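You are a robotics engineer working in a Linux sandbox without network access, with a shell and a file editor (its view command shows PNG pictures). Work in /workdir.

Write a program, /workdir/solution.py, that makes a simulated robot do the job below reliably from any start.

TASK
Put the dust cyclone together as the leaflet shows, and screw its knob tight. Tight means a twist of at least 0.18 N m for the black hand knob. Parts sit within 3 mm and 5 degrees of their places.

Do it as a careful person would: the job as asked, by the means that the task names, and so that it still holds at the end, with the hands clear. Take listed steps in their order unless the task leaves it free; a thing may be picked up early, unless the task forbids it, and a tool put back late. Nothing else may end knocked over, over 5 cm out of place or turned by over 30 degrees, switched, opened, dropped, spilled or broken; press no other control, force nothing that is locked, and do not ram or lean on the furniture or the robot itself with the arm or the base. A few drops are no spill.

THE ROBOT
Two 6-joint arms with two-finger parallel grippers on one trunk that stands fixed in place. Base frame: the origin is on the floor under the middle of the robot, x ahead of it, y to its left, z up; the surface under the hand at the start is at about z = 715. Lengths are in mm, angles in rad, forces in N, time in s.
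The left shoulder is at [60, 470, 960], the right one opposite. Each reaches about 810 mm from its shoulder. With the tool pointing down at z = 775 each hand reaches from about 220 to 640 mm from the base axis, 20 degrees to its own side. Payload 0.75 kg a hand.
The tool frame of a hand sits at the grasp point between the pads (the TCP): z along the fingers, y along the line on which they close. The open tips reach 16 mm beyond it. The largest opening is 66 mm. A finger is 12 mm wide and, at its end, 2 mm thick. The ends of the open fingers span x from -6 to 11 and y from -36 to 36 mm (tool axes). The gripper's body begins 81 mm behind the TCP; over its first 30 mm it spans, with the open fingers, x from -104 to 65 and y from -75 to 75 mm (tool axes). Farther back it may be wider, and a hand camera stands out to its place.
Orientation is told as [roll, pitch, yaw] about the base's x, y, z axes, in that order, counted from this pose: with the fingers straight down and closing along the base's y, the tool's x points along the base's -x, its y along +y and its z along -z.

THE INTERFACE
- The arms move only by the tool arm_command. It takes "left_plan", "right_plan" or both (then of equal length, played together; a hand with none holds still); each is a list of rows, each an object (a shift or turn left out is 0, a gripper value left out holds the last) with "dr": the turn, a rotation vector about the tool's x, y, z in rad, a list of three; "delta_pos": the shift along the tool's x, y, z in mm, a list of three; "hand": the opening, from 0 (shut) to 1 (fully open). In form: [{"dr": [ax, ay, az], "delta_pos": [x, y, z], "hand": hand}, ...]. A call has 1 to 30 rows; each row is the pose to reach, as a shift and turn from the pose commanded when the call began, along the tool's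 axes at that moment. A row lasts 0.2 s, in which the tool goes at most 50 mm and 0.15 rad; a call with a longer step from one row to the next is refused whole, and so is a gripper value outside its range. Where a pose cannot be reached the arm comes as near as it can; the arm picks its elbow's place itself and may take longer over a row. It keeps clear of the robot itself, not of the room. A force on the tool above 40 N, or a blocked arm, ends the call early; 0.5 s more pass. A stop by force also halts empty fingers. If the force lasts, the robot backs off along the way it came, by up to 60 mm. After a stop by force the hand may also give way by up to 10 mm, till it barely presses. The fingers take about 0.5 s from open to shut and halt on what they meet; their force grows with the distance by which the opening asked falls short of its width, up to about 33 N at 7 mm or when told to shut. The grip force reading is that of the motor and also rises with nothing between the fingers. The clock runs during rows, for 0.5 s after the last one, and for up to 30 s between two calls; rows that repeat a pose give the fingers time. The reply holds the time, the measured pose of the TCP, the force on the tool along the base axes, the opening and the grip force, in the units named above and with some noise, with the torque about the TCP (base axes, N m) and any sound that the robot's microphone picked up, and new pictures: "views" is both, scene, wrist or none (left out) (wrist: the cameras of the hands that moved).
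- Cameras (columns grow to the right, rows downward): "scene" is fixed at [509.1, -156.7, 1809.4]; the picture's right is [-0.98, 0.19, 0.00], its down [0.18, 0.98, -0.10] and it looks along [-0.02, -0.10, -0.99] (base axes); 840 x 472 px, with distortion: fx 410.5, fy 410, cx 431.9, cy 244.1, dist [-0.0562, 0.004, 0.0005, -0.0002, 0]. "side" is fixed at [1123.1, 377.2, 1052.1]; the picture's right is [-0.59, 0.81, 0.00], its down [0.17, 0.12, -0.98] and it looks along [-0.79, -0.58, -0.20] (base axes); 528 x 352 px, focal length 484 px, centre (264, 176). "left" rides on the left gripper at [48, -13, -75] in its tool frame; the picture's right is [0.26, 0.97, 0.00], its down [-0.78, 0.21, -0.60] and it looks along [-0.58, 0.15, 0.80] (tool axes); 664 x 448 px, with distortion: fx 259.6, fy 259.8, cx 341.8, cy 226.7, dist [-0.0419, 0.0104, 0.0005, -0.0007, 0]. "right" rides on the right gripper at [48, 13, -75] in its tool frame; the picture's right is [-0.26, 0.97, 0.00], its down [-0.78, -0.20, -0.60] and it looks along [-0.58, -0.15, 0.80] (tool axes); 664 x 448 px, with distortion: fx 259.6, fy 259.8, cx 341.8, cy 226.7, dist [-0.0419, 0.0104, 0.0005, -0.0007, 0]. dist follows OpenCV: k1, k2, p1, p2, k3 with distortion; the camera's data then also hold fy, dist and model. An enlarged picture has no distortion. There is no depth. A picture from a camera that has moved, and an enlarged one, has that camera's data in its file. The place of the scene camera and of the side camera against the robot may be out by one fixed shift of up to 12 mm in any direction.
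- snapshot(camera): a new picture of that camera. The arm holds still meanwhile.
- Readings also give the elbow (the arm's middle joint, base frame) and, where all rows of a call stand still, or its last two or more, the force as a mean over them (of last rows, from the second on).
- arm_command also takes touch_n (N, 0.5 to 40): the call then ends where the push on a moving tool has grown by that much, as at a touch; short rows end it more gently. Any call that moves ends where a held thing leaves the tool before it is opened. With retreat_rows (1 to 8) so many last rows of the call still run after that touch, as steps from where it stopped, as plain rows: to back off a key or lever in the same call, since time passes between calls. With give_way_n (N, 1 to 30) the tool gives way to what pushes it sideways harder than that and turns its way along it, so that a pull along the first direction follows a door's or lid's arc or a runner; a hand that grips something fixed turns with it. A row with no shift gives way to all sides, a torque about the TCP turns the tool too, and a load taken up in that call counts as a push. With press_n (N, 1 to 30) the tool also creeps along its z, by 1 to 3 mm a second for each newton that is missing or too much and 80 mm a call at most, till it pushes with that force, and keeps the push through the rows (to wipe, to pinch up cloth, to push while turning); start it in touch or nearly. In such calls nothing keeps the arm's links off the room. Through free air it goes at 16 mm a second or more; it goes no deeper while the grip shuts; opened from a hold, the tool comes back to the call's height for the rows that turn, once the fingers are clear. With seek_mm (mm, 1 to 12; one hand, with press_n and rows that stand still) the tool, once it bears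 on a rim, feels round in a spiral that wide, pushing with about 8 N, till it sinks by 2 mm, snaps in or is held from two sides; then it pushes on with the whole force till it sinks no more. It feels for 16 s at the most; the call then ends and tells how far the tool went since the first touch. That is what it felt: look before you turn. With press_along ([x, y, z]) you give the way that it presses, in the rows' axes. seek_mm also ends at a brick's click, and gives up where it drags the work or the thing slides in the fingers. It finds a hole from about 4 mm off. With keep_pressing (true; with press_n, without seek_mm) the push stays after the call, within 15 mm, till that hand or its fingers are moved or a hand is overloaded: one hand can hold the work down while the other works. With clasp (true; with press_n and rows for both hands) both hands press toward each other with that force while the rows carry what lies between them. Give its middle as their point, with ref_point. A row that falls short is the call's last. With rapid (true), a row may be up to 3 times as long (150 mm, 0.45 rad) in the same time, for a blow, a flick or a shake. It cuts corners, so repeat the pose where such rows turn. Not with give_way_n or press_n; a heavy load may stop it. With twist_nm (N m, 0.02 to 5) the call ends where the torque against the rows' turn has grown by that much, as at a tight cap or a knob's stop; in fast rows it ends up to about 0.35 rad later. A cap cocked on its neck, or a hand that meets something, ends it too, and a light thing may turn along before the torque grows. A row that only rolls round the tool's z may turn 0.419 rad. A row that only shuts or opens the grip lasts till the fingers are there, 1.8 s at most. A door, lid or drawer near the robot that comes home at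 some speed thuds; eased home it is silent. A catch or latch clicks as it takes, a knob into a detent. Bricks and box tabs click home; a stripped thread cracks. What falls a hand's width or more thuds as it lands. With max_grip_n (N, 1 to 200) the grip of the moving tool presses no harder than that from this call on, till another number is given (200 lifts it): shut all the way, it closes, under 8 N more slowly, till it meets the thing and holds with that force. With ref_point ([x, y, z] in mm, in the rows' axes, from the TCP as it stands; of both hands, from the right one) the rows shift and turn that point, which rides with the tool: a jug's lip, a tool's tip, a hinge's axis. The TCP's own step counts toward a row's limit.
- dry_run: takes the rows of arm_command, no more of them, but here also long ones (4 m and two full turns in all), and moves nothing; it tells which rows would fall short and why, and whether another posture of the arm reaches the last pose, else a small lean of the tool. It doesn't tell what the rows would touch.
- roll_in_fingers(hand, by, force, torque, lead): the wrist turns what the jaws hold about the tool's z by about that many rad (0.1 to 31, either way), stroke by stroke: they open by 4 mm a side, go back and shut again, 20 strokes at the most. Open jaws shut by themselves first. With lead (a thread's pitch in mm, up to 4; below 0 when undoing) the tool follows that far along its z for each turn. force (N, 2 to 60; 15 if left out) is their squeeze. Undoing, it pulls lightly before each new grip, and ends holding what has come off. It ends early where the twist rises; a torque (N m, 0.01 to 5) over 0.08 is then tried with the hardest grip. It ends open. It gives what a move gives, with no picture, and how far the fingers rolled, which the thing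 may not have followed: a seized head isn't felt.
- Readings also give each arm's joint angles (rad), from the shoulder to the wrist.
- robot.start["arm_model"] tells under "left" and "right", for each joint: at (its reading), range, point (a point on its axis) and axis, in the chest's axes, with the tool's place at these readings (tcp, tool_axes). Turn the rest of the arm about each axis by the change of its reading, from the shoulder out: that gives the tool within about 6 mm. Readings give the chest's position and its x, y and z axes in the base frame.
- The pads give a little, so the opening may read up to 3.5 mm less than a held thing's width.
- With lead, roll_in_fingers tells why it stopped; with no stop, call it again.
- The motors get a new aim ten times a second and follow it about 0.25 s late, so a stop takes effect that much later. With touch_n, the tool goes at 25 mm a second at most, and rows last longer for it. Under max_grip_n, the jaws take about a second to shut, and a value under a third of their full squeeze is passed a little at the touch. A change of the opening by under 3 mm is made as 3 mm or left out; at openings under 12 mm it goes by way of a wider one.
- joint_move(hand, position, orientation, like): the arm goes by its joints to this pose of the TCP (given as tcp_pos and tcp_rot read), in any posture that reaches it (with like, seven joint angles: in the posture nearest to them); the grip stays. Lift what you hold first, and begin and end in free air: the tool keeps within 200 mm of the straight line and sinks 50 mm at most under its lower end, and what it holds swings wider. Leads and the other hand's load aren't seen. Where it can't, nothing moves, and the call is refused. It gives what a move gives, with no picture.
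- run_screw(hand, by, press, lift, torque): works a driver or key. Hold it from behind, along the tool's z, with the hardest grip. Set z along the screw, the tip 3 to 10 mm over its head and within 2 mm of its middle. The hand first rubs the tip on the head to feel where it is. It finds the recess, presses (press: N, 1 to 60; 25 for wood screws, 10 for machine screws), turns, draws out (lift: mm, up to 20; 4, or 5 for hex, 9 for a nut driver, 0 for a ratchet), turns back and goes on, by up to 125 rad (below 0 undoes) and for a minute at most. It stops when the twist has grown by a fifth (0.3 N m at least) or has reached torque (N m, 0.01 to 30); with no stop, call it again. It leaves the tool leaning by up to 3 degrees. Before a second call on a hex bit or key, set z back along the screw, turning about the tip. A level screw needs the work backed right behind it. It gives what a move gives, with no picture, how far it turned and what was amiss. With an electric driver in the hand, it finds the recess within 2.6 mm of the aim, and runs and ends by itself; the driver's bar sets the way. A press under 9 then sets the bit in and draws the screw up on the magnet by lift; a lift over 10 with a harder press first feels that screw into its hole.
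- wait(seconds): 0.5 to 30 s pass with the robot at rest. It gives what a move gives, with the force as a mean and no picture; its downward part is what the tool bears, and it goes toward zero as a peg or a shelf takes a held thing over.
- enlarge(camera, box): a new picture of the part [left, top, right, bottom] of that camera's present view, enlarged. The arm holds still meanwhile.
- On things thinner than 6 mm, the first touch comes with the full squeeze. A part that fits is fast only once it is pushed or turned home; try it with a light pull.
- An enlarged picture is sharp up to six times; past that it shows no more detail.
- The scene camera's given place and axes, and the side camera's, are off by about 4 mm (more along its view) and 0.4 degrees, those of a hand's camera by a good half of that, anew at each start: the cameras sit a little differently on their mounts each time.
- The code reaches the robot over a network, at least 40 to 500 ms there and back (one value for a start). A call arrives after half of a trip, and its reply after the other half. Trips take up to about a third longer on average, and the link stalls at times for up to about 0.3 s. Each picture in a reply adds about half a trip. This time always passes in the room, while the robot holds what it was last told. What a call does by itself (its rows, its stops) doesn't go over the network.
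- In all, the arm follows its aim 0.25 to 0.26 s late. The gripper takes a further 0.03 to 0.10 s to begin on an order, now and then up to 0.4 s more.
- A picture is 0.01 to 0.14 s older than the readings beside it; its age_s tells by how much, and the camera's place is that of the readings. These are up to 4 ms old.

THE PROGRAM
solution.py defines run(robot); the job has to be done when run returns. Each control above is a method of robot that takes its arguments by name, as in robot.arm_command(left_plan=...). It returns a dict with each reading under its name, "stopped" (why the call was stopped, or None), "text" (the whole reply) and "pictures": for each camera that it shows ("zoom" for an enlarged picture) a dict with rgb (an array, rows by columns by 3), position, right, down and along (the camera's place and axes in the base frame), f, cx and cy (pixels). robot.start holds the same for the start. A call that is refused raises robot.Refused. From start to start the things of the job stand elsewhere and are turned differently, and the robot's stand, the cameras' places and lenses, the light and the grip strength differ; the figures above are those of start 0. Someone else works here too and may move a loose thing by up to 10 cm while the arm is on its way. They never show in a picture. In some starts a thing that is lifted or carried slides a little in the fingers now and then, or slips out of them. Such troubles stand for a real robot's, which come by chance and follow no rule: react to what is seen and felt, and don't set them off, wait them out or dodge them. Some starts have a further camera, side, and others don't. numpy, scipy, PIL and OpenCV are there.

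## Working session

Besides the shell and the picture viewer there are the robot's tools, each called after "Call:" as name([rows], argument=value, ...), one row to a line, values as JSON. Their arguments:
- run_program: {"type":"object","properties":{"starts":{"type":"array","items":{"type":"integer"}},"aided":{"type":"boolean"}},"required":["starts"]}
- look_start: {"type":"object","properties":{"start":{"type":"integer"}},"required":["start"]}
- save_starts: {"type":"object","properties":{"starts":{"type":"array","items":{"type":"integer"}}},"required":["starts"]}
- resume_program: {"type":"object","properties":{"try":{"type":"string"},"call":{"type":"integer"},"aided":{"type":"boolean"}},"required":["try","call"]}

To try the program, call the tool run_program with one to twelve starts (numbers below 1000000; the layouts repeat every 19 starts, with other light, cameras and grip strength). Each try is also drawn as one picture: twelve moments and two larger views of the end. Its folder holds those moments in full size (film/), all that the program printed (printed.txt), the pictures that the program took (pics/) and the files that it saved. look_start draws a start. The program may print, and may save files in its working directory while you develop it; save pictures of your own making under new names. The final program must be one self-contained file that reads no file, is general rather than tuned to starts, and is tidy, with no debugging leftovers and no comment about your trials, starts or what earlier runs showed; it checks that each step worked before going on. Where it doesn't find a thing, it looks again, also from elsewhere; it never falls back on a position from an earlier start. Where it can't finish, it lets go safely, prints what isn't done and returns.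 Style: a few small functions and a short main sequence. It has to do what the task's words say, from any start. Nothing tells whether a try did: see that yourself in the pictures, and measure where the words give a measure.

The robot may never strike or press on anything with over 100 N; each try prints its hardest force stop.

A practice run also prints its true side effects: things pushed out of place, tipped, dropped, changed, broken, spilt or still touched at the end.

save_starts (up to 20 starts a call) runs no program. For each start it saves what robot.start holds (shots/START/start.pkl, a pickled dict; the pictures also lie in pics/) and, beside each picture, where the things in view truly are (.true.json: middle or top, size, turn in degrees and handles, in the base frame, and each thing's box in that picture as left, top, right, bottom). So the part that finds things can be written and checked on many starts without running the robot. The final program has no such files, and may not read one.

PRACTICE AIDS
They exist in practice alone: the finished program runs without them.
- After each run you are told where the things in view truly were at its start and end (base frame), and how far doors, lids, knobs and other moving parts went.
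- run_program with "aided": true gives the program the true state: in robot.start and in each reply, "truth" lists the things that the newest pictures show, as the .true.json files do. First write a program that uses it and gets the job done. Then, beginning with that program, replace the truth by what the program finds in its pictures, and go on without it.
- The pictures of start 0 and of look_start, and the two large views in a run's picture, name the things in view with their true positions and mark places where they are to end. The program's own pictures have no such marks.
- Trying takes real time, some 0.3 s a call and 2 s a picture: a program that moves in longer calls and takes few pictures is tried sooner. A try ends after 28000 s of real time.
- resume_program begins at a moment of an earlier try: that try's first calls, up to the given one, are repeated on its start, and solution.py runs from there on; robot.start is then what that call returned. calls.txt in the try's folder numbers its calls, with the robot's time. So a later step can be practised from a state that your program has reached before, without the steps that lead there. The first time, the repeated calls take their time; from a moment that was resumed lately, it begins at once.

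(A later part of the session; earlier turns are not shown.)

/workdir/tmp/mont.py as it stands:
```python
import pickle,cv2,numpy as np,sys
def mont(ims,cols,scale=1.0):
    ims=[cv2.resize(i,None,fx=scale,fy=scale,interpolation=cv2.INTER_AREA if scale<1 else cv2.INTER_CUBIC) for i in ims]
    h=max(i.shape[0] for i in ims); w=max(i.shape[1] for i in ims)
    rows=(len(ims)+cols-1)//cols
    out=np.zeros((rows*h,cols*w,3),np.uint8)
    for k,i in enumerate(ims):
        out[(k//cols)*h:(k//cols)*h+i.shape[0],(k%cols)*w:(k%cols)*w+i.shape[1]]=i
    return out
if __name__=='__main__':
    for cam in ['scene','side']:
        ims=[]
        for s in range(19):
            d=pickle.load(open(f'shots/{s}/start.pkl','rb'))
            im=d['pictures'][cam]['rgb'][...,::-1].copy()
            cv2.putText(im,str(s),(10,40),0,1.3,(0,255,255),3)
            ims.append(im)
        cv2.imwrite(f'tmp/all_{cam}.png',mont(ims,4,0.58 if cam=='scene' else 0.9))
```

View /workdir/tmp/all_scene.png

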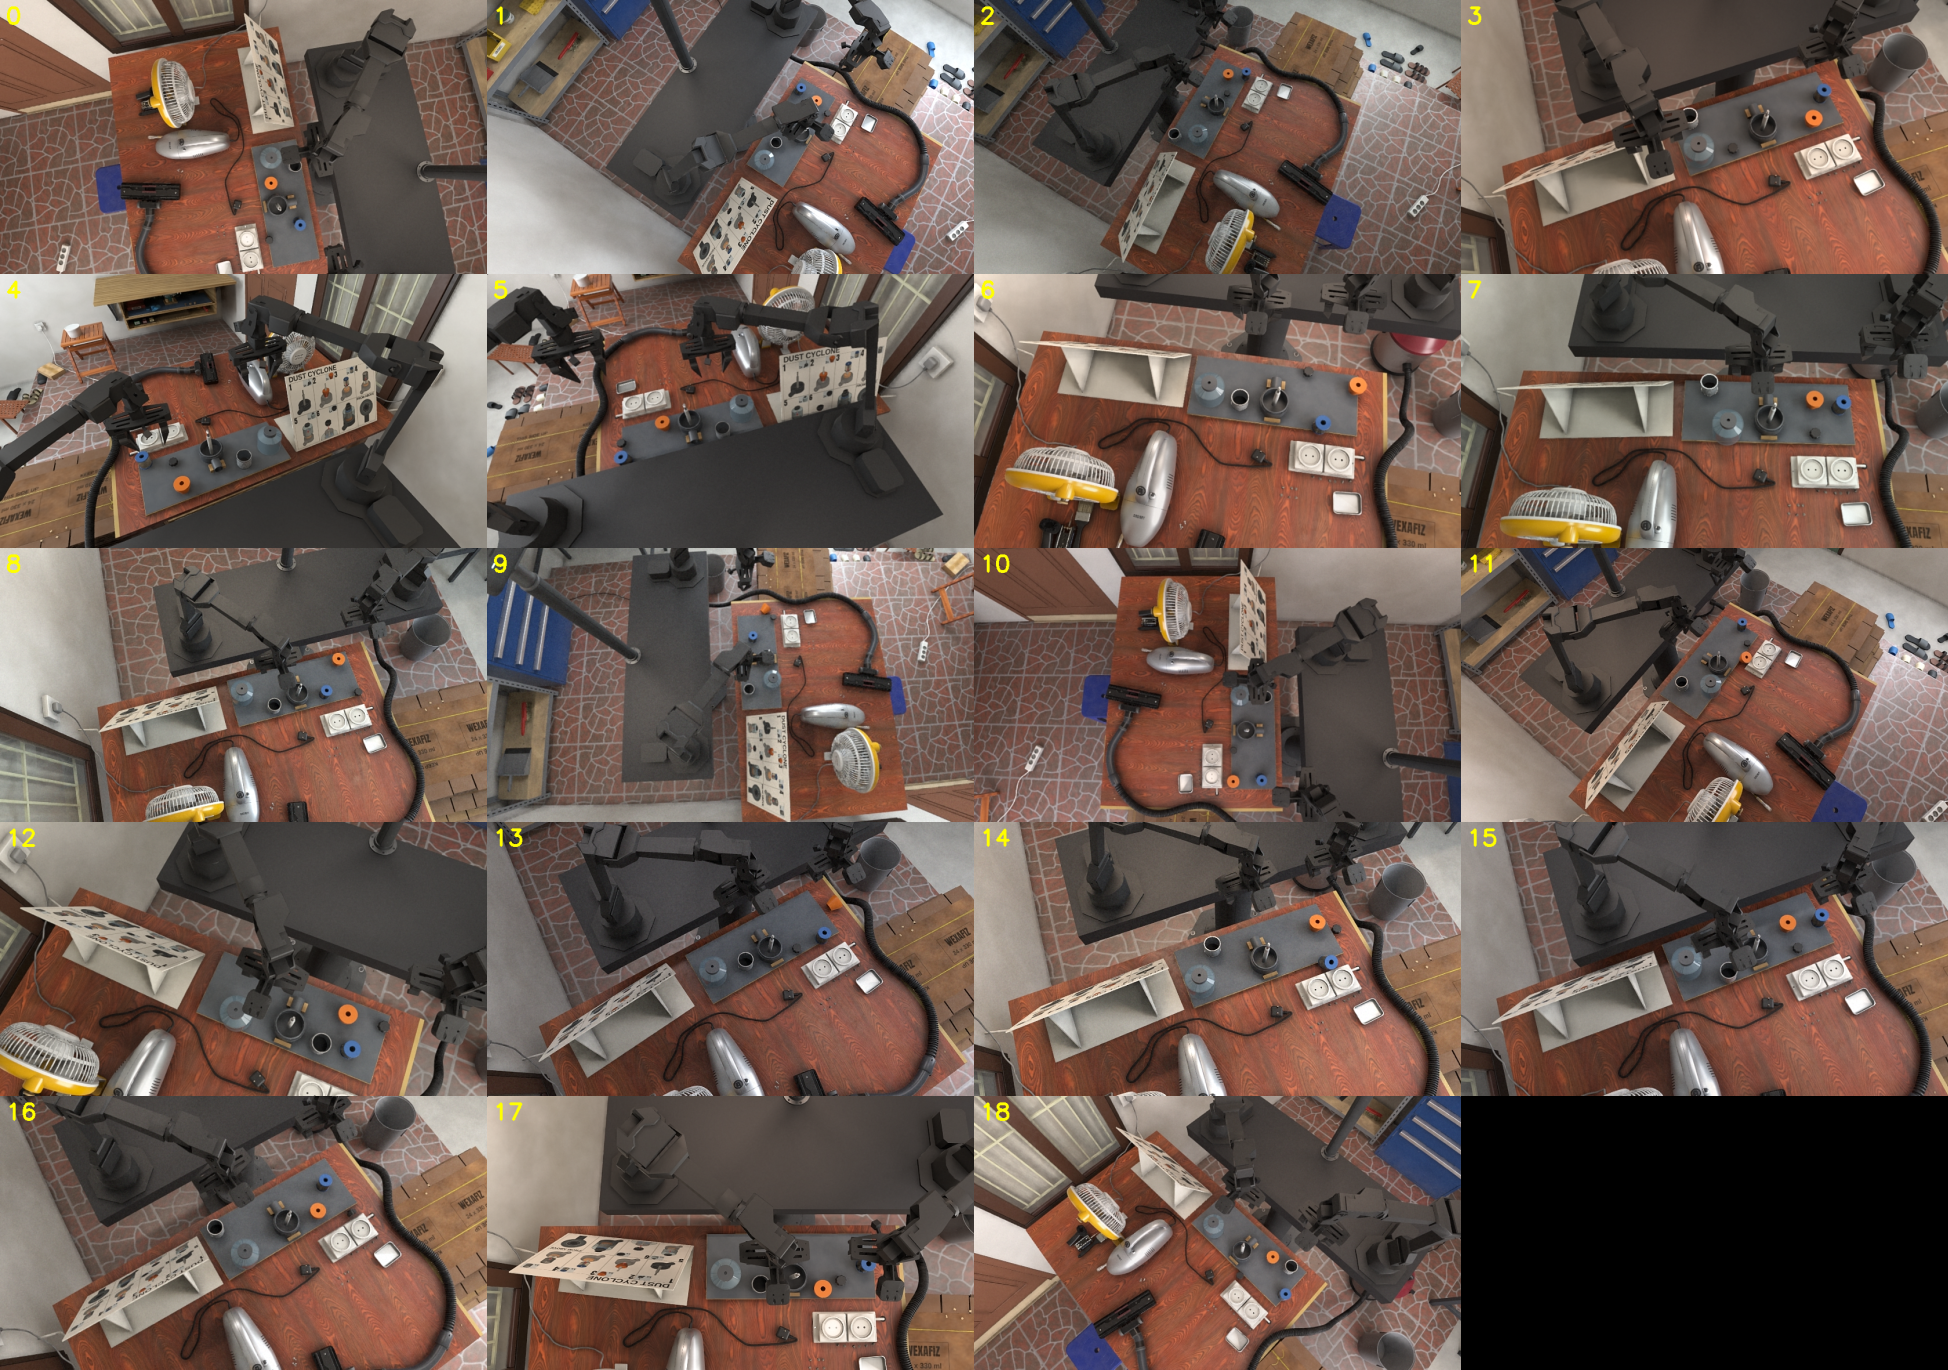

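View /workdir/tmp/all_side.png

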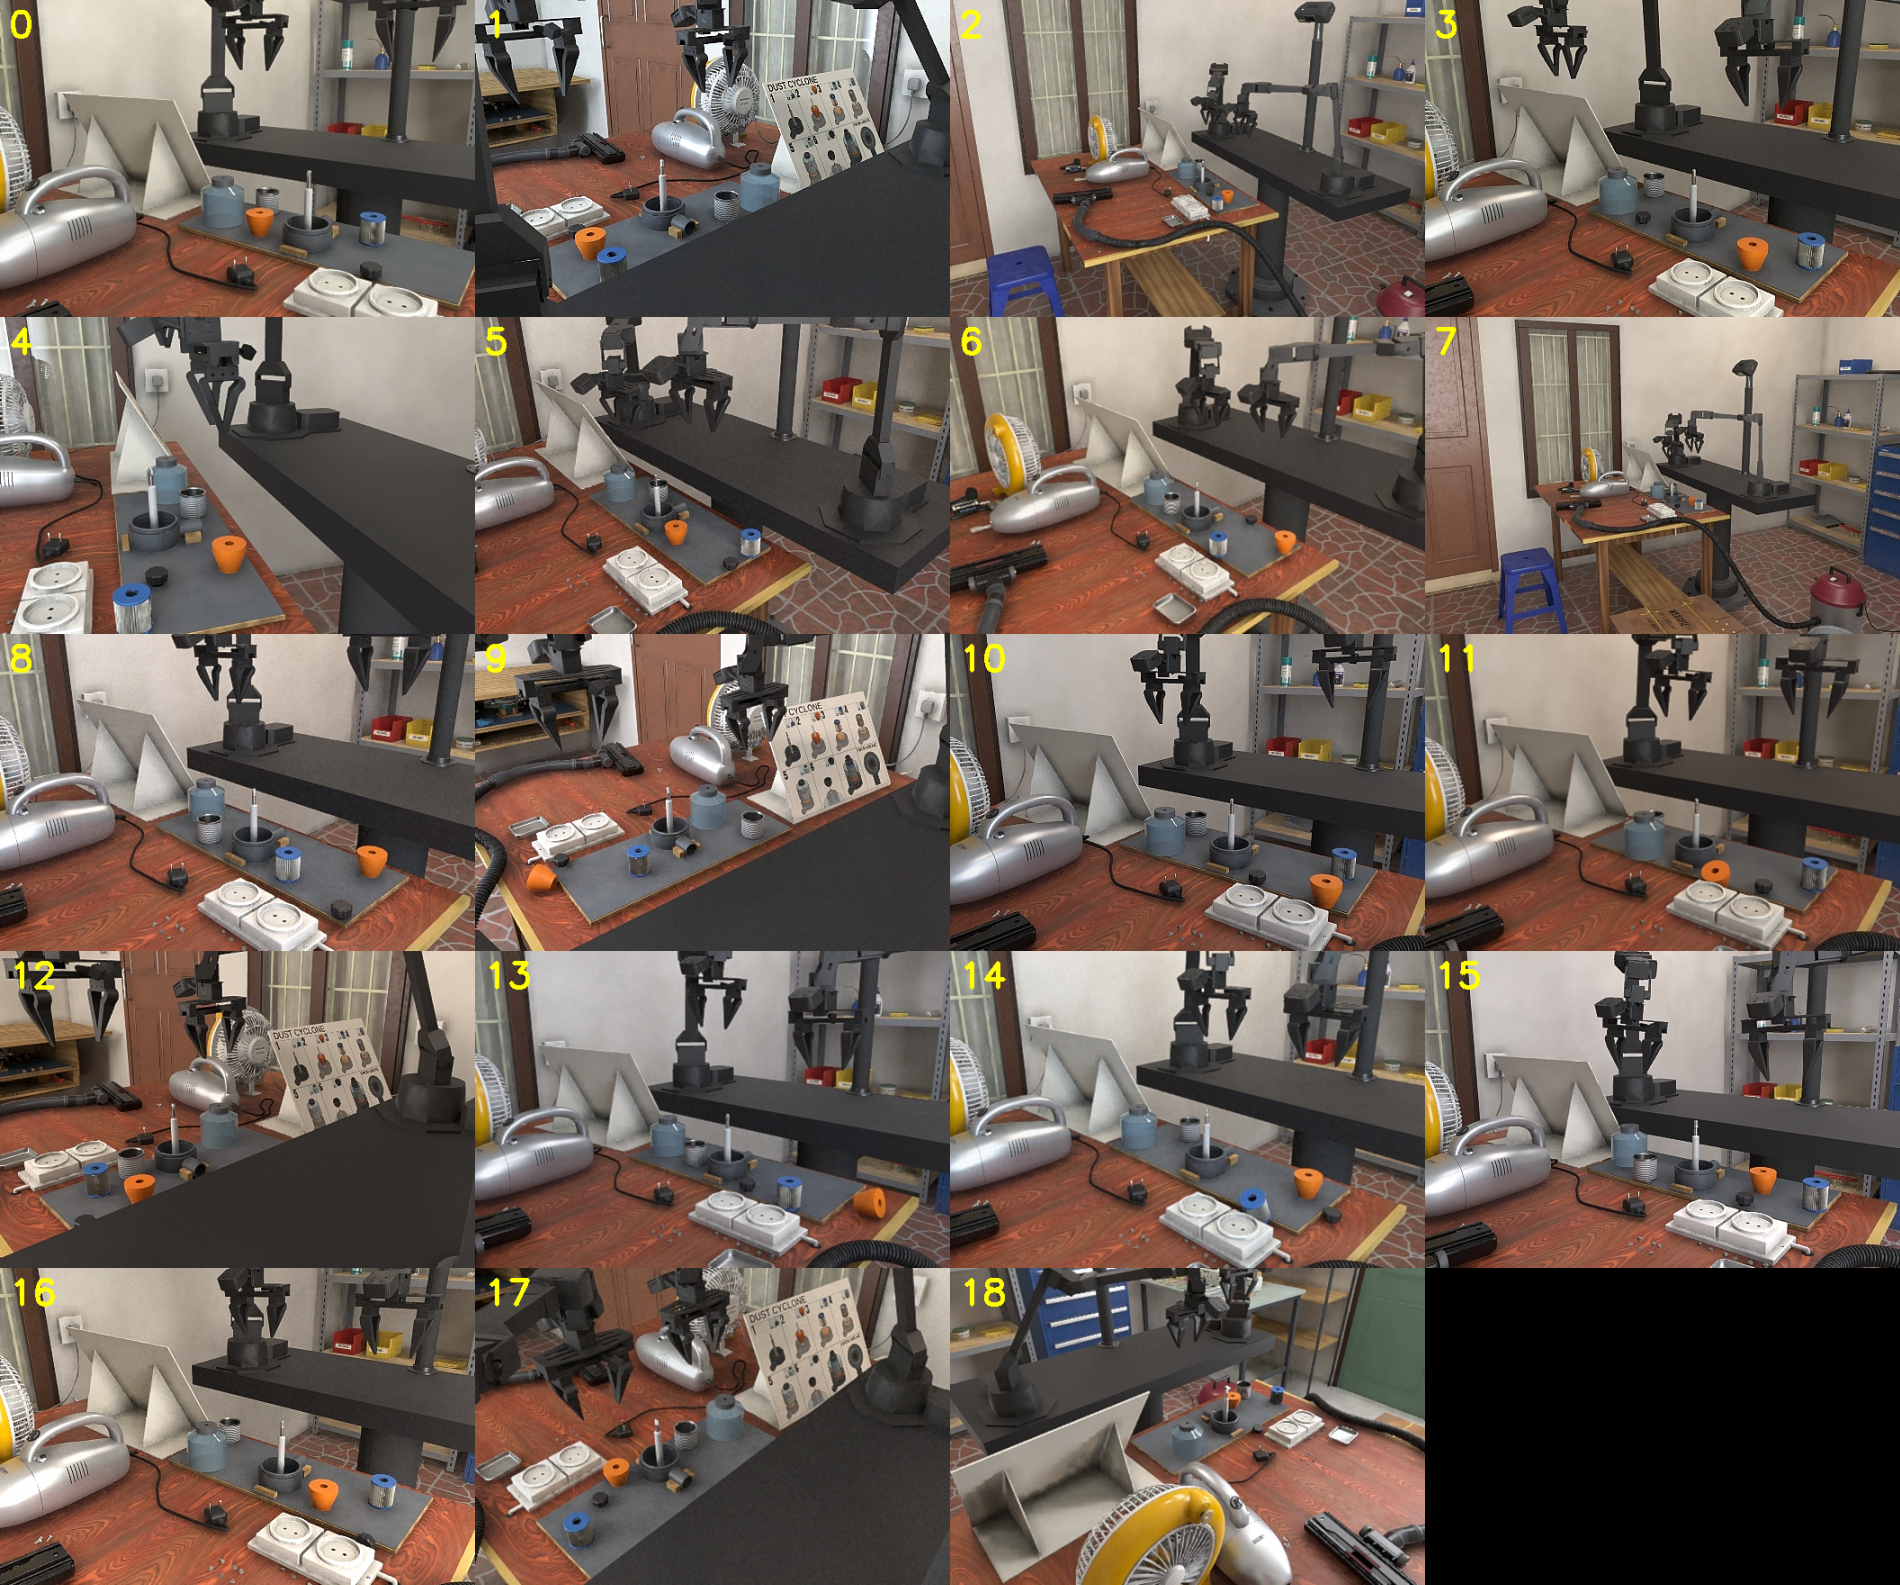

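```bash
cd /workdir; cat > solution.py <<'E'
import numpy as np, cv2
def proj(p,X):
    d=np.array(X,float)-p['position']
    x,y=d@p['right']/(d@p['along']),d@p['down']/(d@p['along'])
    k=p.get('dist',[0,0,0,0,0]); r=x*x+y*y; s=1+k[0]*r+k[1]*r*r
    return np.array([p['cx']+p['f']*x*s,p['cy']+p['f']*y*s])
def run(robot):
    n=0
    def z(cam,box):
        nonlocal n
        r=robot.enlarge(camera=cam,box=[int(b) for b in box])
        p=r['pictures']['zoom']
        print(cam,box,p['rgb'].shape,{k:v for k,v in p.items() if k!='rgb'}, r['text'][:300])
        cv2.imwrite(f'z{n}.png',p['rgb'][...,::-1]); n+=1
    z('side',[325,60,480,230])
    z('side',[325,60,410,150])
    z('side',[390,60,475,150])
    z('side',[340,130,425,220])
    z('side',[395,115,480,205])
    T={t['name']:t for t in robot.start['truth']}
    for k in ['orange cone','pleated filter','mesh sleeve','clear dome','black hand knob','cyclone foot']:
        for cam in ['side','left','right']:
            u=proj(robot.start['pictures'][cam],T[k]['centre'])
            h,w=robot.start['pictures'][cam]['rgb'].shape[:2]
            if 45<u[0]<w-45 and 45<u[1]<h-45: z(cam,[u[0]-44,u[1]-44,u[0]+44,u[1]+44])
    print(robot.start['truth'])
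    print([m for m in dir(robot)])
E
```

```text
(no output)
```

Call:
run_program(starts=[9], aided=true)

```text
start 9: the program ran to its end; ended at 7 s after 20 calls; force stops 0; side effects: none; picture: runs/002_start9/film.png
truly, at the start (base frame, mm): orange cone middle [493.0, 276.0, 737.0], turned 127.0 degrees; pleated filter middle [409.0, 101.0, 753.0], turned -160.0 degrees; mesh sleeve middle [369.0, -189.0, 753.0], turned -115.0 degrees; clear dome middle [490.0, -147.0, 774.0], turned 12.0 degrees; black hand knob middle [536.0, 223.0, 737.0], turned 8.0 degrees; cyclone foot middle [454.0, -20.0, 797.0], turned -90.0 degrees; grey job board middle [435.0, -20.0, 729.0], turned -90.0 degrees; black hand vacuum plug middle [645.0, -50.0, 734.0], turned -25.0 degrees; hand vacuum cord middle [626.0, -325.0, 721.0]; cyclone leaflet middle [436.0, -537.0, 848.0], turned -93.0 degrees
truly, at the end (base frame, mm): orange cone middle [493.0, 276.0, 737.0], turned 127.0 degrees; pleated filter middle [409.0, 101.0, 753.0], turned -160.0 degrees; mesh sleeve middle [369.0, -189.0, 753.0], turned -115.0 degrees; clear dome middle [490.0, -147.0, 774.0], turned 12.0 degrees; black hand knob middle [536.0, 223.0, 737.0], turned 8.0 degrees; cyclone foot middle [454.0, -20.0, 797.0], turned -90.0 degrees; grey job board middle [435.0, -20.0, 729.0], turned -90.0 degrees; black hand vacuum plug middle [645.0, -50.0, 734.0], turned -25.0 degrees; hand vacuum cord middle [626.0, -325.0, 721.0]; cyclone leaflet middle [436.0, -537.0, 848.0], turned -93.0 degrees
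  0.1619, -0.8095]), 'f': 1252.2, 'cx': 1333.2, 'cy': 749.5, 'age_s': 0.033} 4.82 times; it has an f, cx and cy of its own
right [np.float64(428.95479029189835), np.float64(146.0710915241194), np.float64(516.9547902918983), np.float64(234.0710915241194)] (447, 664, 3) {'position': array([ 276.3, -128.6, 1070.9]), 'right': array([ 0.2519,  0.9675, -0.0217]), 'down': array([ 0.7826, -0.1905,  0.5926]), 'along': array([ 0.5693, -0.1662, -0.8051]), 'f': 1290.4, 'cx': -326.4, 'cy': 410.2, 'age_s': 0.043} 4.97 times; it has an f, cx and cy of its own
[{'name': 'orange cone', 'centre': [493.0, 276.0, 737.0], 'size': [54.0, 54.0, 44.0], 'yaw': 127.0, 'tilt': 73, 'foot_top_z': [699.0, 775.0]}, {'name': 'pleated filter', 'centre': [409.0, 101.0, 753.0], 'size': [47.0, 47.0, 52.0], 'yaw': -160.0, 'tilt': 0, 'foot_top_z': [727.0, 779.0]}, {'name': 'mesh sleeve', 'centre': [369.0, -189.0, 753.0], 'size': [55.0, 55.0, 52.0], 'yaw': -115.0, 'tilt': 0, 'foot_top_z': [727.0, 779.0]}, {'name': 'clear dome', 'centre': [490.0, -147.0, 774.0], 'size': [93.0, 93.0, 94.0], 'yaw': 12.0, 'tilt': 0, 'foot_top_z': [727.0, 821.0]}, {'name': 'black hand knob', 'centre': [536.0, 223.0, 737.0], 'size': [34.0, 34.0, 21.0], 'yaw': 8.0, 'tilt': 0, 'foot_top_z': [727.0, 748.0]}, {'name': 'cyclone foot', 'centre': [454.0, -20.0, 797.0], 'size': [92.0, 131.0, 140.0], 'yaw': -90.0, 'tilt': 0, 'foot_top_z': [727.0, 867.0]}, {'name': 'grey job board', 'centre': [435.0, -20.0, 729.0], 'size': [540.0, 210.0, 28.0], 'yaw': -90.0, 'tilt': 0, 'foot_top_z': [715.0, 743.0]}, {'name': 'black hand vacuum plug', 'centre': [645.0, -50.0, 734.0], 'size': [36.0, 38.0, 39.0], 'yaw': -25.0, 'tilt': 180, 'foot_top_z': [715.0, 754.0]}, {'name': 'hand vacuum cord', 'centre': [626.0, -325.0, 721.0], 'corners': [[662.0, -7.0, 725.0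], [660.0, -540.0, 718.0], [680.0, -545.0, 718.0], [667.0, -6.0, 725.0]], 'top_z': 757.0}, {'name': 'cyclone leaflet', 'centre': [436.0, -537.0, 848.0], 'size': [420.0, 193.0, 265.0], 'yaw': -93.0, 'tilt': 0, 'foot_top_z': [715.0, 980.0]}]
['Refused', '__class__', '__delattr__', '__dict__', '__dir__', '__doc__', '__eq__', '__firstlineno__', '__format__', '__ge__', '__getattr__', '__getattribute__', '__getstate__', '__gt__', '__hash__', '__init__', '__init_subclass__', '__le__', '__lt__', '__module__', '__ne__', '__new__', '__reduce__', '__reduce_ex__', '__repr__', '__setattr__', '__sizeof__', '__static_attributes__', '__str__', '__subclasshook__', '__weakref__', '_answer', '_n', 'start']
```

```bash
cd /workdir; ls runs/002_start9 runs/002_start9/*/; cat runs/002_start9/calls.txt | head -5; python3 -c "
import sys; sys.path.insert(0,'tmp')
from mont import *
import glob
fs=sorted(glob.glob('runs/002_start9/pics/*zoom*.png'))
print(fs)
cv2.imwrite('tmp/a.png',mont([cv2.imread(f) for f in fs[:5]],3,1.2))
cv2.imwrite('tmp/b.png',mont([cv2.imread(f) for f in fs[5:]],4,0.72))
"
```

```text
runs/002_start9:
calls.txt
film
film.png
pics
printed.txt
solution.py
z0.png
z1.png
z10.png
z11.png
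z12.png
z13.png
z14.png
z15.png
z16.png
z17.png
z18.png
z19.png
z2.png
z3.png
z4.png
z5.png
z6.png
z7.png
z8.png
z9.png

runs/002_start9/film/:
00_0s.png
01_0s.png
02_0s.png
03_5s.png
04_5s.png
05_5s.png
06_5s.png
07_5s.png
08_5s.png
09_7s.png
10_7s.png
11_7s.png

runs/002_start9/pics/:
000_left.json
000_left.png
000_right.json
000_right.png
000_scene.json
000_scene.png
000_side.json
000_side.png
001_zoom.json
001_zoom.png
002_zoom.json
002_zoom.png
003_zoom.json
003_zoom.png
004_zoom.json
004_zoom.png
005_zoom.json
005_zoom.png
006_zoom.json
006_zoom.png
007_zoom.json
007_zoom.png
008_zoom.json
008_zoom.png
009_zoom.json
009_zoom.png
010_zoom.json
010_zoom.png
011_zoom.json
011_zoom.png
012_zoom.json
012_zoom.png
013_zoom.json
013_zoom.png
014_zoom.json
014_zoom.png
015_zoom.json
015_zoom.png
017_zoom.json
017_zoom.png
018_zoom.json
018_zoom.png
019_zoom.json
019_zoom.png
020_zoom.json
020_zoom.png
021_zoom.json
021_zoom.png
1 0.2 s enlarge
2 0.5 s enlarge
3 0.9 s enlarge
4 1.2 s enlarge
5 1.5 s enlarge
['runs/002_start9/pics/001_zoom.png', 'runs/002_start9/pics/002_zoom.png', 'runs/002_start9/pics/003_zoom.png', 'runs/002_start9/pics/004_zoom.png', 'runs/002_start9/pics/005_zoom.png', 'runs/002_start9/pics/006_zoom.png', 'runs/002_start9/pics/007_zoom.png', 'runs/002_start9/pics/008_zoom.png', 'runs/002_start9/pics/009_zoom.png', 'runs/002_start9/pics/010_zoom.png', 'runs/002_start9/pics/011_zoom.png', 'runs/002_start9/pics/012_zoom.png', 'runs/002_start9/pics/013_zoom.png', 'runs/002_start9/pics/014_zoom.png', 'runs/002_start9/pics/015_zoom.png', 'runs/002_start9/pics/017_zoom.png', 'runs/002_start9/pics/018_zoom.png', 'runs/002_start9/pics/019_zoom.png', 'runs/002_start9/pics/020_zoom.png', 'runs/002_start9/pics/021_zoom.png']
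```

View /workdir/tmp/a.png

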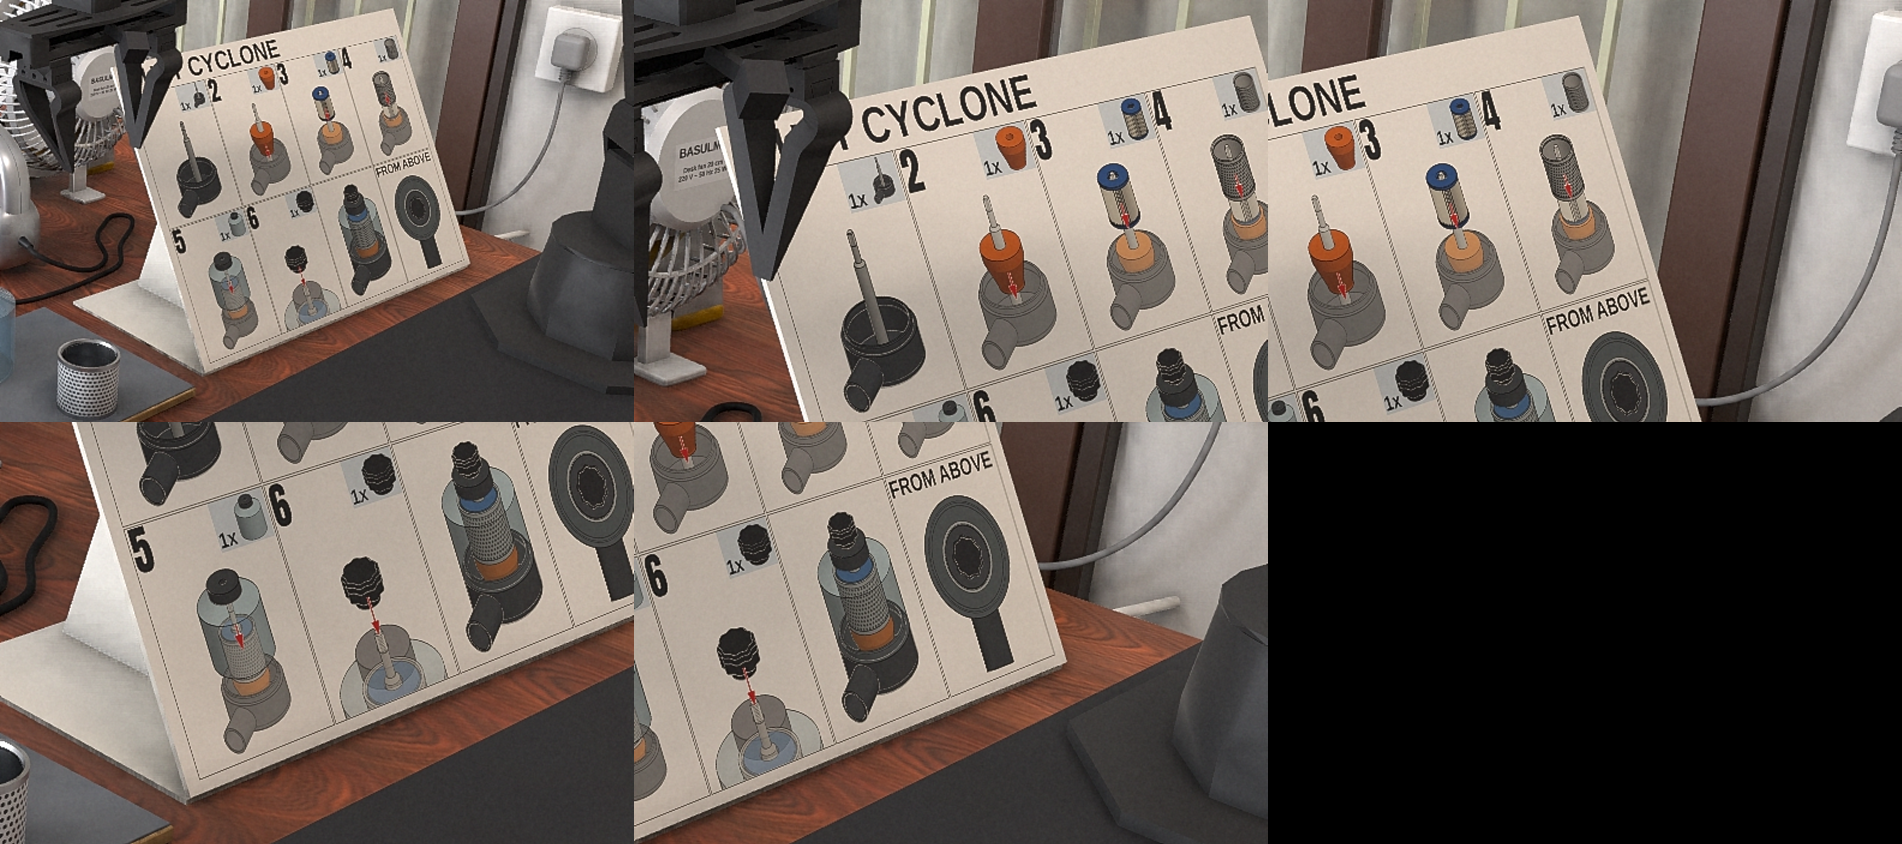

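View /workdir/tmp/b.png

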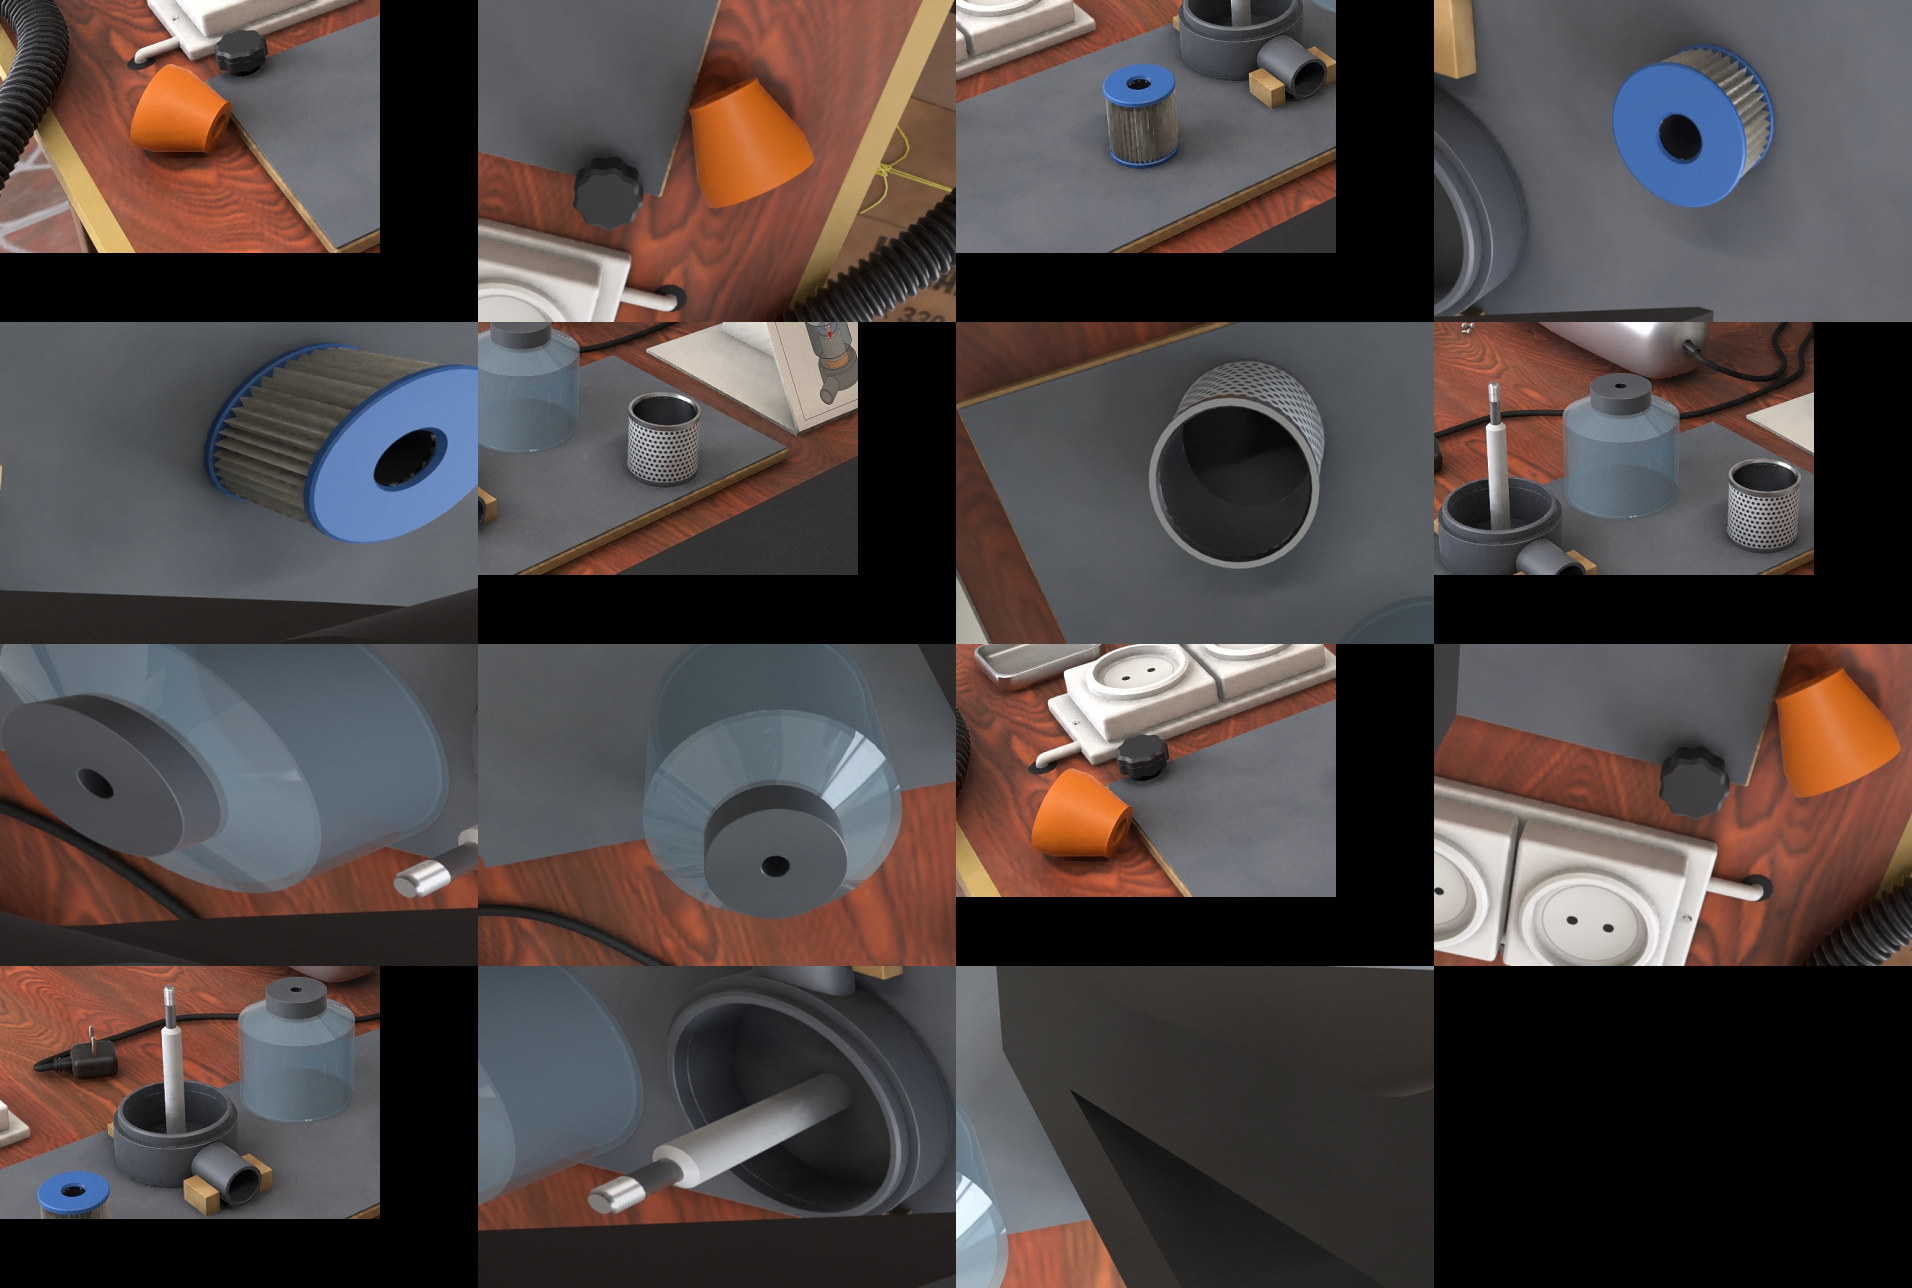

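```bash
cd /workdir; cat > dev.py <<'E'
import numpy as np, cv2, pickle
from scipy.spatial.transform import Rotation as Rot
DOWN=np.diag([-1.,1,-1])
def rpy(r,p,y): return Rot.from_euler('xyz',[r,p,y]).as_matrix()@DOWN
def proj(p,X):
    d=np.array(X,float)-p['position']
    z=d@p['along']; x,y=d@p['right']/z,d@p['down']/z
    k=p.get('dist',[0,0,0,0,0]); r=x*x+y*y; s=1+k[0]*r+k[1]*r*r
    return np.stack([p['cx']+p['f']*(x*s+2*k[2]*x*y+k[3]*(r+2*x*x)),p['cy']+p.get('fy',p['f'])*(y*s+k[2]*(r+2*y*y)+2*k[3]*x*y)],-1)
class Arm:
    def __init__(s,robot,side):
        s.robot,s.side=robot,side; s.read(robot.start); s.cp,s.cR=s.p.copy(),s.R.copy()
    def read(s,r):
        s.r=r; s.p=np.array(r[s.side+'_tcp_pos']); s.R=rpy(*r[s.side+'_tcp_rot']); return r
    def cmd(s,p,R,step=25,hand=None,hold=0,**kw):
        "commanded pose to p,R"
        d=s.cR.T@(np.array(p,float)-s.cp); w=Rot.from_matrix(s.cR.T@R).as_rotvec()
        n=int(max(1,np.ceil(np.linalg.norm(d)/step),np.ceil(np.linalg.norm(w)/0.13)))
        rows=[dict(delta_pos=list(d*i/n),dr=list(w*i/n)) for i in range(1,n+1)]
        if hand is not None: rows[0]['hand']=hand
        rows+=[dict(rows[-1]) for _ in range(hold)]
        s.cp,s.cR=np.array(p,float),R
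        return s.read(s.robot.arm_command(**{s.side+'_plan':rows},**kw))
    def err(s): return np.round(s.p-s.cp,1),np.round(np.degrees(Rot.from_matrix(s.R@s.cR.T).as_rotvec()),2)
    def zoom(s,pts,pic=None):
        pic=pic or s.robot.snapshot(camera=s.side)['pictures'][s.side]
        u=proj(pic,pts); lo=np.maximum(u.min(0),0); hi=np.minimum(u.max(0),[663,447])
        return s.robot.enlarge(camera=s.side,box=[int(lo[0]),int(lo[1]),int(hi[0]),int(hi[1])])['pictures']['zoom']
def box(c,r,z0,z1): return np.array([[c[0]+a*r,c[1]+b*r,z] for a in(-1,1) for b in(-1,1) for z in(z0,z1)])
E
cat > solution.py <<'E'
import sys,os,time; sys.path.insert(0,'/workdir')
print(os.getcwd(),os.listdir('.'))
from dev import *
def run(robot):
    L,R=Arm(robot,'left'),Arm(robot,'right')
    log=[]
    R.cmd([330,-330,1060],rpy(0,0,0.3))
    F=np.array([423.5,30,867])
    def shot(tag):
        pic=robot.snapshot(camera='left')['pictures']['left']
        z=L.zoom(box(F,55,727,880),pic)
        log.append(dict(tag=tag,cp=L.cp,cR=L.cR,r={k:v for k,v in L.r.items() if k not in('pictures','truth')},pic=pic,z=z))
        print(tag,L.p,L.err(),L.r['left_wrist_force'],L.r['left_torque'],L.r['clock'],L.r['stopped'])
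    P=np.array([400,30,950.])
    L.cmd(P,rpy(0,0,0)); print(L.r['text']); shot('a')
    L.read(robot.wait(seconds=2)); shot('wait')
    for d in ([10,0,0],[0,0,0],[-10,0,0],[0,0,0],[0,10,0],[0,0,0],[0,-10,0],[0,0,0],[0,0,30],[0,0,0],[0,0,-30],[0,0,0]):
        L.cmd(P+d,rpy(0,0,0)); shot(str(d))
    for o in ([.1,0,0],[0,0,0],[-.1,0,0],[0,0,0],[0,.1,0],[0,0,0],[0,-.1,0],[0,0,0],[0,0,-.5],[0,0,-1],[0,0,-1.5],[0,0,0],[0,0,.5]):
        Q=F+rpy(*o)@np.array([23.5,0,-83]); L.cmd(Q,rpy(*o)); shot(str(o))
    L.cmd(P,rpy(0,0,0))
    for ax in range(3):
        for k in list(range(1,9))+list(range(7,-1,-1)):
            d=np.zeros(3); d[ax]=k
            L.cmd(P+d,rpy(0,0,0)); print(ax,k,np.round(L.p-P,1),L.err()[1],L.r['left_wrist_force'],L.r['left_joint angles'])
    pickle.dump(log,open('log.pkl','wb'))
E
```

```text
(no output)
```

Call:
run_program(starts=[0], aided=true)

```text
start 0: the program ran to its end; ended at 85 s after 131 calls; force stops 0; side effects: none; picture: runs/003_start0/film.png
truly, at the start (base frame, mm): orange cone middle [433.0, -69.0, 749.0], turned 72.0 degrees; pleated filter middle [345.0, 125.0, 753.0], turned -142.0 degrees; mesh sleeve middle [317.0, -124.0, 753.0], turned 132.0 degrees; clear dome middle [415.0, -175.0, 774.0], turned -90.0 degrees; black hand knob middle [485.0, 173.0, 737.0], turned 76.0 degrees; cyclone foot middle [404.0, 30.0, 797.0], turned -90.0 degrees; grey job board middle [385.0, 30.0, 729.0], turned -90.0 degrees; cyclone leaflet middle [372.0, -509.0, 848.0], turned -90.0 degrees; hand vacuum cord middle [576.0, -275.0, 721.0]
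truly, at the end (base frame, mm): orange cone middle [433.0, -69.0, 749.0], turned 72.0 degrees; pleated filter middle [345.0, 125.0, 753.0], turned -142.0 degrees; mesh sleeve middle [317.0, -124.0, 753.0], turned 132.0 degrees; clear dome middle [415.0, -175.0, 774.0], turned -90.0 degrees; black hand knob middle [485.0, 173.0, 737.0], turned 76.0 degrees; cyclone foot middle [404.0, 30.0, 797.0], turned -90.0 degrees; grey job board middle [385.0, 30.0, 729.0], turned -90.0 degrees; black hand vacuum plug middle [595.0, 0.0, 734.0], turned -25.0 degrees; cyclone leaflet middle [372.0, -509.0, 848.0], turned -90.0 degrees; grit crumb middle [678.0, 84.0, 718.0], turned 107.0 degrees; grit crumb middle [676.0, 111.0, 718.0], turned -130.0 degrees; hand vacuum cord middle [576.0, -275.0, 721.0]; steel parts dish middle [700.0, 275.0, 723.0], turned 94.0 degrees
 7 [ -1.5   9.4 -12.1] [-0.17  0.69  0.  ] [-1.1, 0.0, -4.0] [0.901, 0.754, 0.0, 0.817, 0.012, 1.574, 0.899]
1 6 [-0.7  8.5 -8.4] [-0.52  0.52  0.  ] [-1.8, 3.3, -3.0] [0.901, 0.754, 0.0, 0.806, 0.012, 1.581, 0.899]
1 5 [-0.6  8.2 -7.9] [-0.63  0.4   0.  ] [-4.3, 4.7, -2.9] [0.901, 0.754, 0.0, 0.805, 0.012, 1.581, 0.899]
1 4 [ 0.5  6.9 -3.7] [-0.86  0.23  0.  ] [-6.3, 8.8, -3.1] [0.901, 0.754, 0.0, 0.791, 0.012, 1.587, 0.899]
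1 3 [ 0.8  6.5 -1.5] [-1.09  0.    0.  ] [-8.0, 10.4, -1.9] [0.901, 0.754, 0.0, 0.782, 0.012, 1.592, 0.899]
1 2 [ 1.4  5.9 -0.1] [-1.2  -0.11 -0.  ] [-8.4, 11.9, -2.2] [0.901, 0.756, 0.0, 0.773, 0.012, 1.595, 0.899]
1 1 [1.5 5.7 0.3] [-1.2  -0.11 -0.  ] [-8.5, 11.4, -3.1] [0.901, 0.757, 0.0, 0.768, 0.012, 1.597, 0.899]
1 0 [2.  4.9 0.8] [-1.2  -0.11 -0.  ] [-8.1, 12.1, -3.4] [0.901, 0.764, 0.0, 0.757, 0.012, 1.604, 0.901]
2 1 [2.  4.8 0.9] [-1.2  -0.11 -0.  ] [-9.0, 11.4, -3.4] [0.901, 0.764, 0.0, 0.756, 0.012, 1.604, 0.901]
2 2 [1.9 4.7 2.4] [-1.2  -0.11 -0.  ] [-9.4, 10.9, -3.4] [0.901, 0.764, 0.0, 0.749, 0.012, 1.611, 0.901]
2 3 [2.2 4.4 4.2] [-1.2  -0.11 -0.  ] [-9.0, 12.0, -3.5] [0.901, 0.766, 0.0, 0.74, 0.012, 1.618, 0.901]
2 4 [2.3 4.2 4.7] [-1.2  -0.11 -0.  ] [-9.0, 11.8, -2.1] [0.901, 0.768, 0.0, 0.735, 0.012, 1.621, 0.901]
2 5 [2.4 4.1 4.8] [-1.2  -0.11 -0.  ] [-4.2, 8.0, -2.1] [0.901, 0.77, 0.0, 0.735, 0.012, 1.621, 0.901]
2 6 [2.  4.4 4.9] [-1.09  0.    0.  ] [-8.3, 11.1, -3.2] [0.901, 0.77, 0.0, 0.733, 0.012, 1.623, 0.901]
2 7 [1.7 4.5 5. ] [-1.09  0.11  0.  ] [-6.3, 8.7, -3.6] [0.901, 0.77, 0.0, 0.733, 0.012, 1.627, 0.901]
2 8 [1.9 4.3 7.6] [-1.2  0.   0. ] [-8.5, 10.7, -3.2] [0.901, 0.77, 0.0, 0.724, 0.012, 1.632, 0.901]
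2 7 [2.2 3.7 7.6] [-1.32 -0.11 -0.  ] [1.5, 1.5, 1.6] [0.901, 0.77, 0.0, 0.724, 0.012, 1.628, 0.901]
2 6 [2.6 3.2 7.5] [-1.49 -0.29 -0.  ] [2.0, -2.8, 3.1] [0.901, 0.77, 0.0, 0.724, 0.012, 1.625, 0.901]
2 5 [2.8 3.  6.4] [-1.49 -0.29 -0.  ] [1.7, -3.8, 2.9] [0.901, 0.77, 0.0, 0.728, 0.012, 1.621, 0.901]
2 4 [2.7 3.  6.1] [-1.49 -0.29 -0.  ] [2.6, -3.5, 2.3] [0.901, 0.77, 0.0, 0.728, 0.012, 1.621, 0.901]
2 3 [2.7 3.  5.9] [-1.49 -0.29 -0.  ] [-1.6, 2.1, 0.9] [0.901, 0.77, 0.0, 0.728, 0.012, 1.621, 0.901]
2 2 [2.8 2.8 4.2] [-1.49 -0.29 -0.  ] [3.1, -2.4, 3.0] [0.901, 0.77, 0.0, 0.733, 0.012, 1.614, 0.901]
2 1 [2.4 3.  2.1] [-1.43 -0.17 -0.  ] [3.4, -3.8, 2.1] [0.902, 0.77, 0.0, 0.74, 0.012, 1.609, 0.901]
2 0 [2.5 2.8 1.6] [-1.49 -0.23 -0.  ] [3.7, -3.5, 2.4] [0.902, 0.77, 0.0, 0.742, 0.012, 1.607, 0.901]
```

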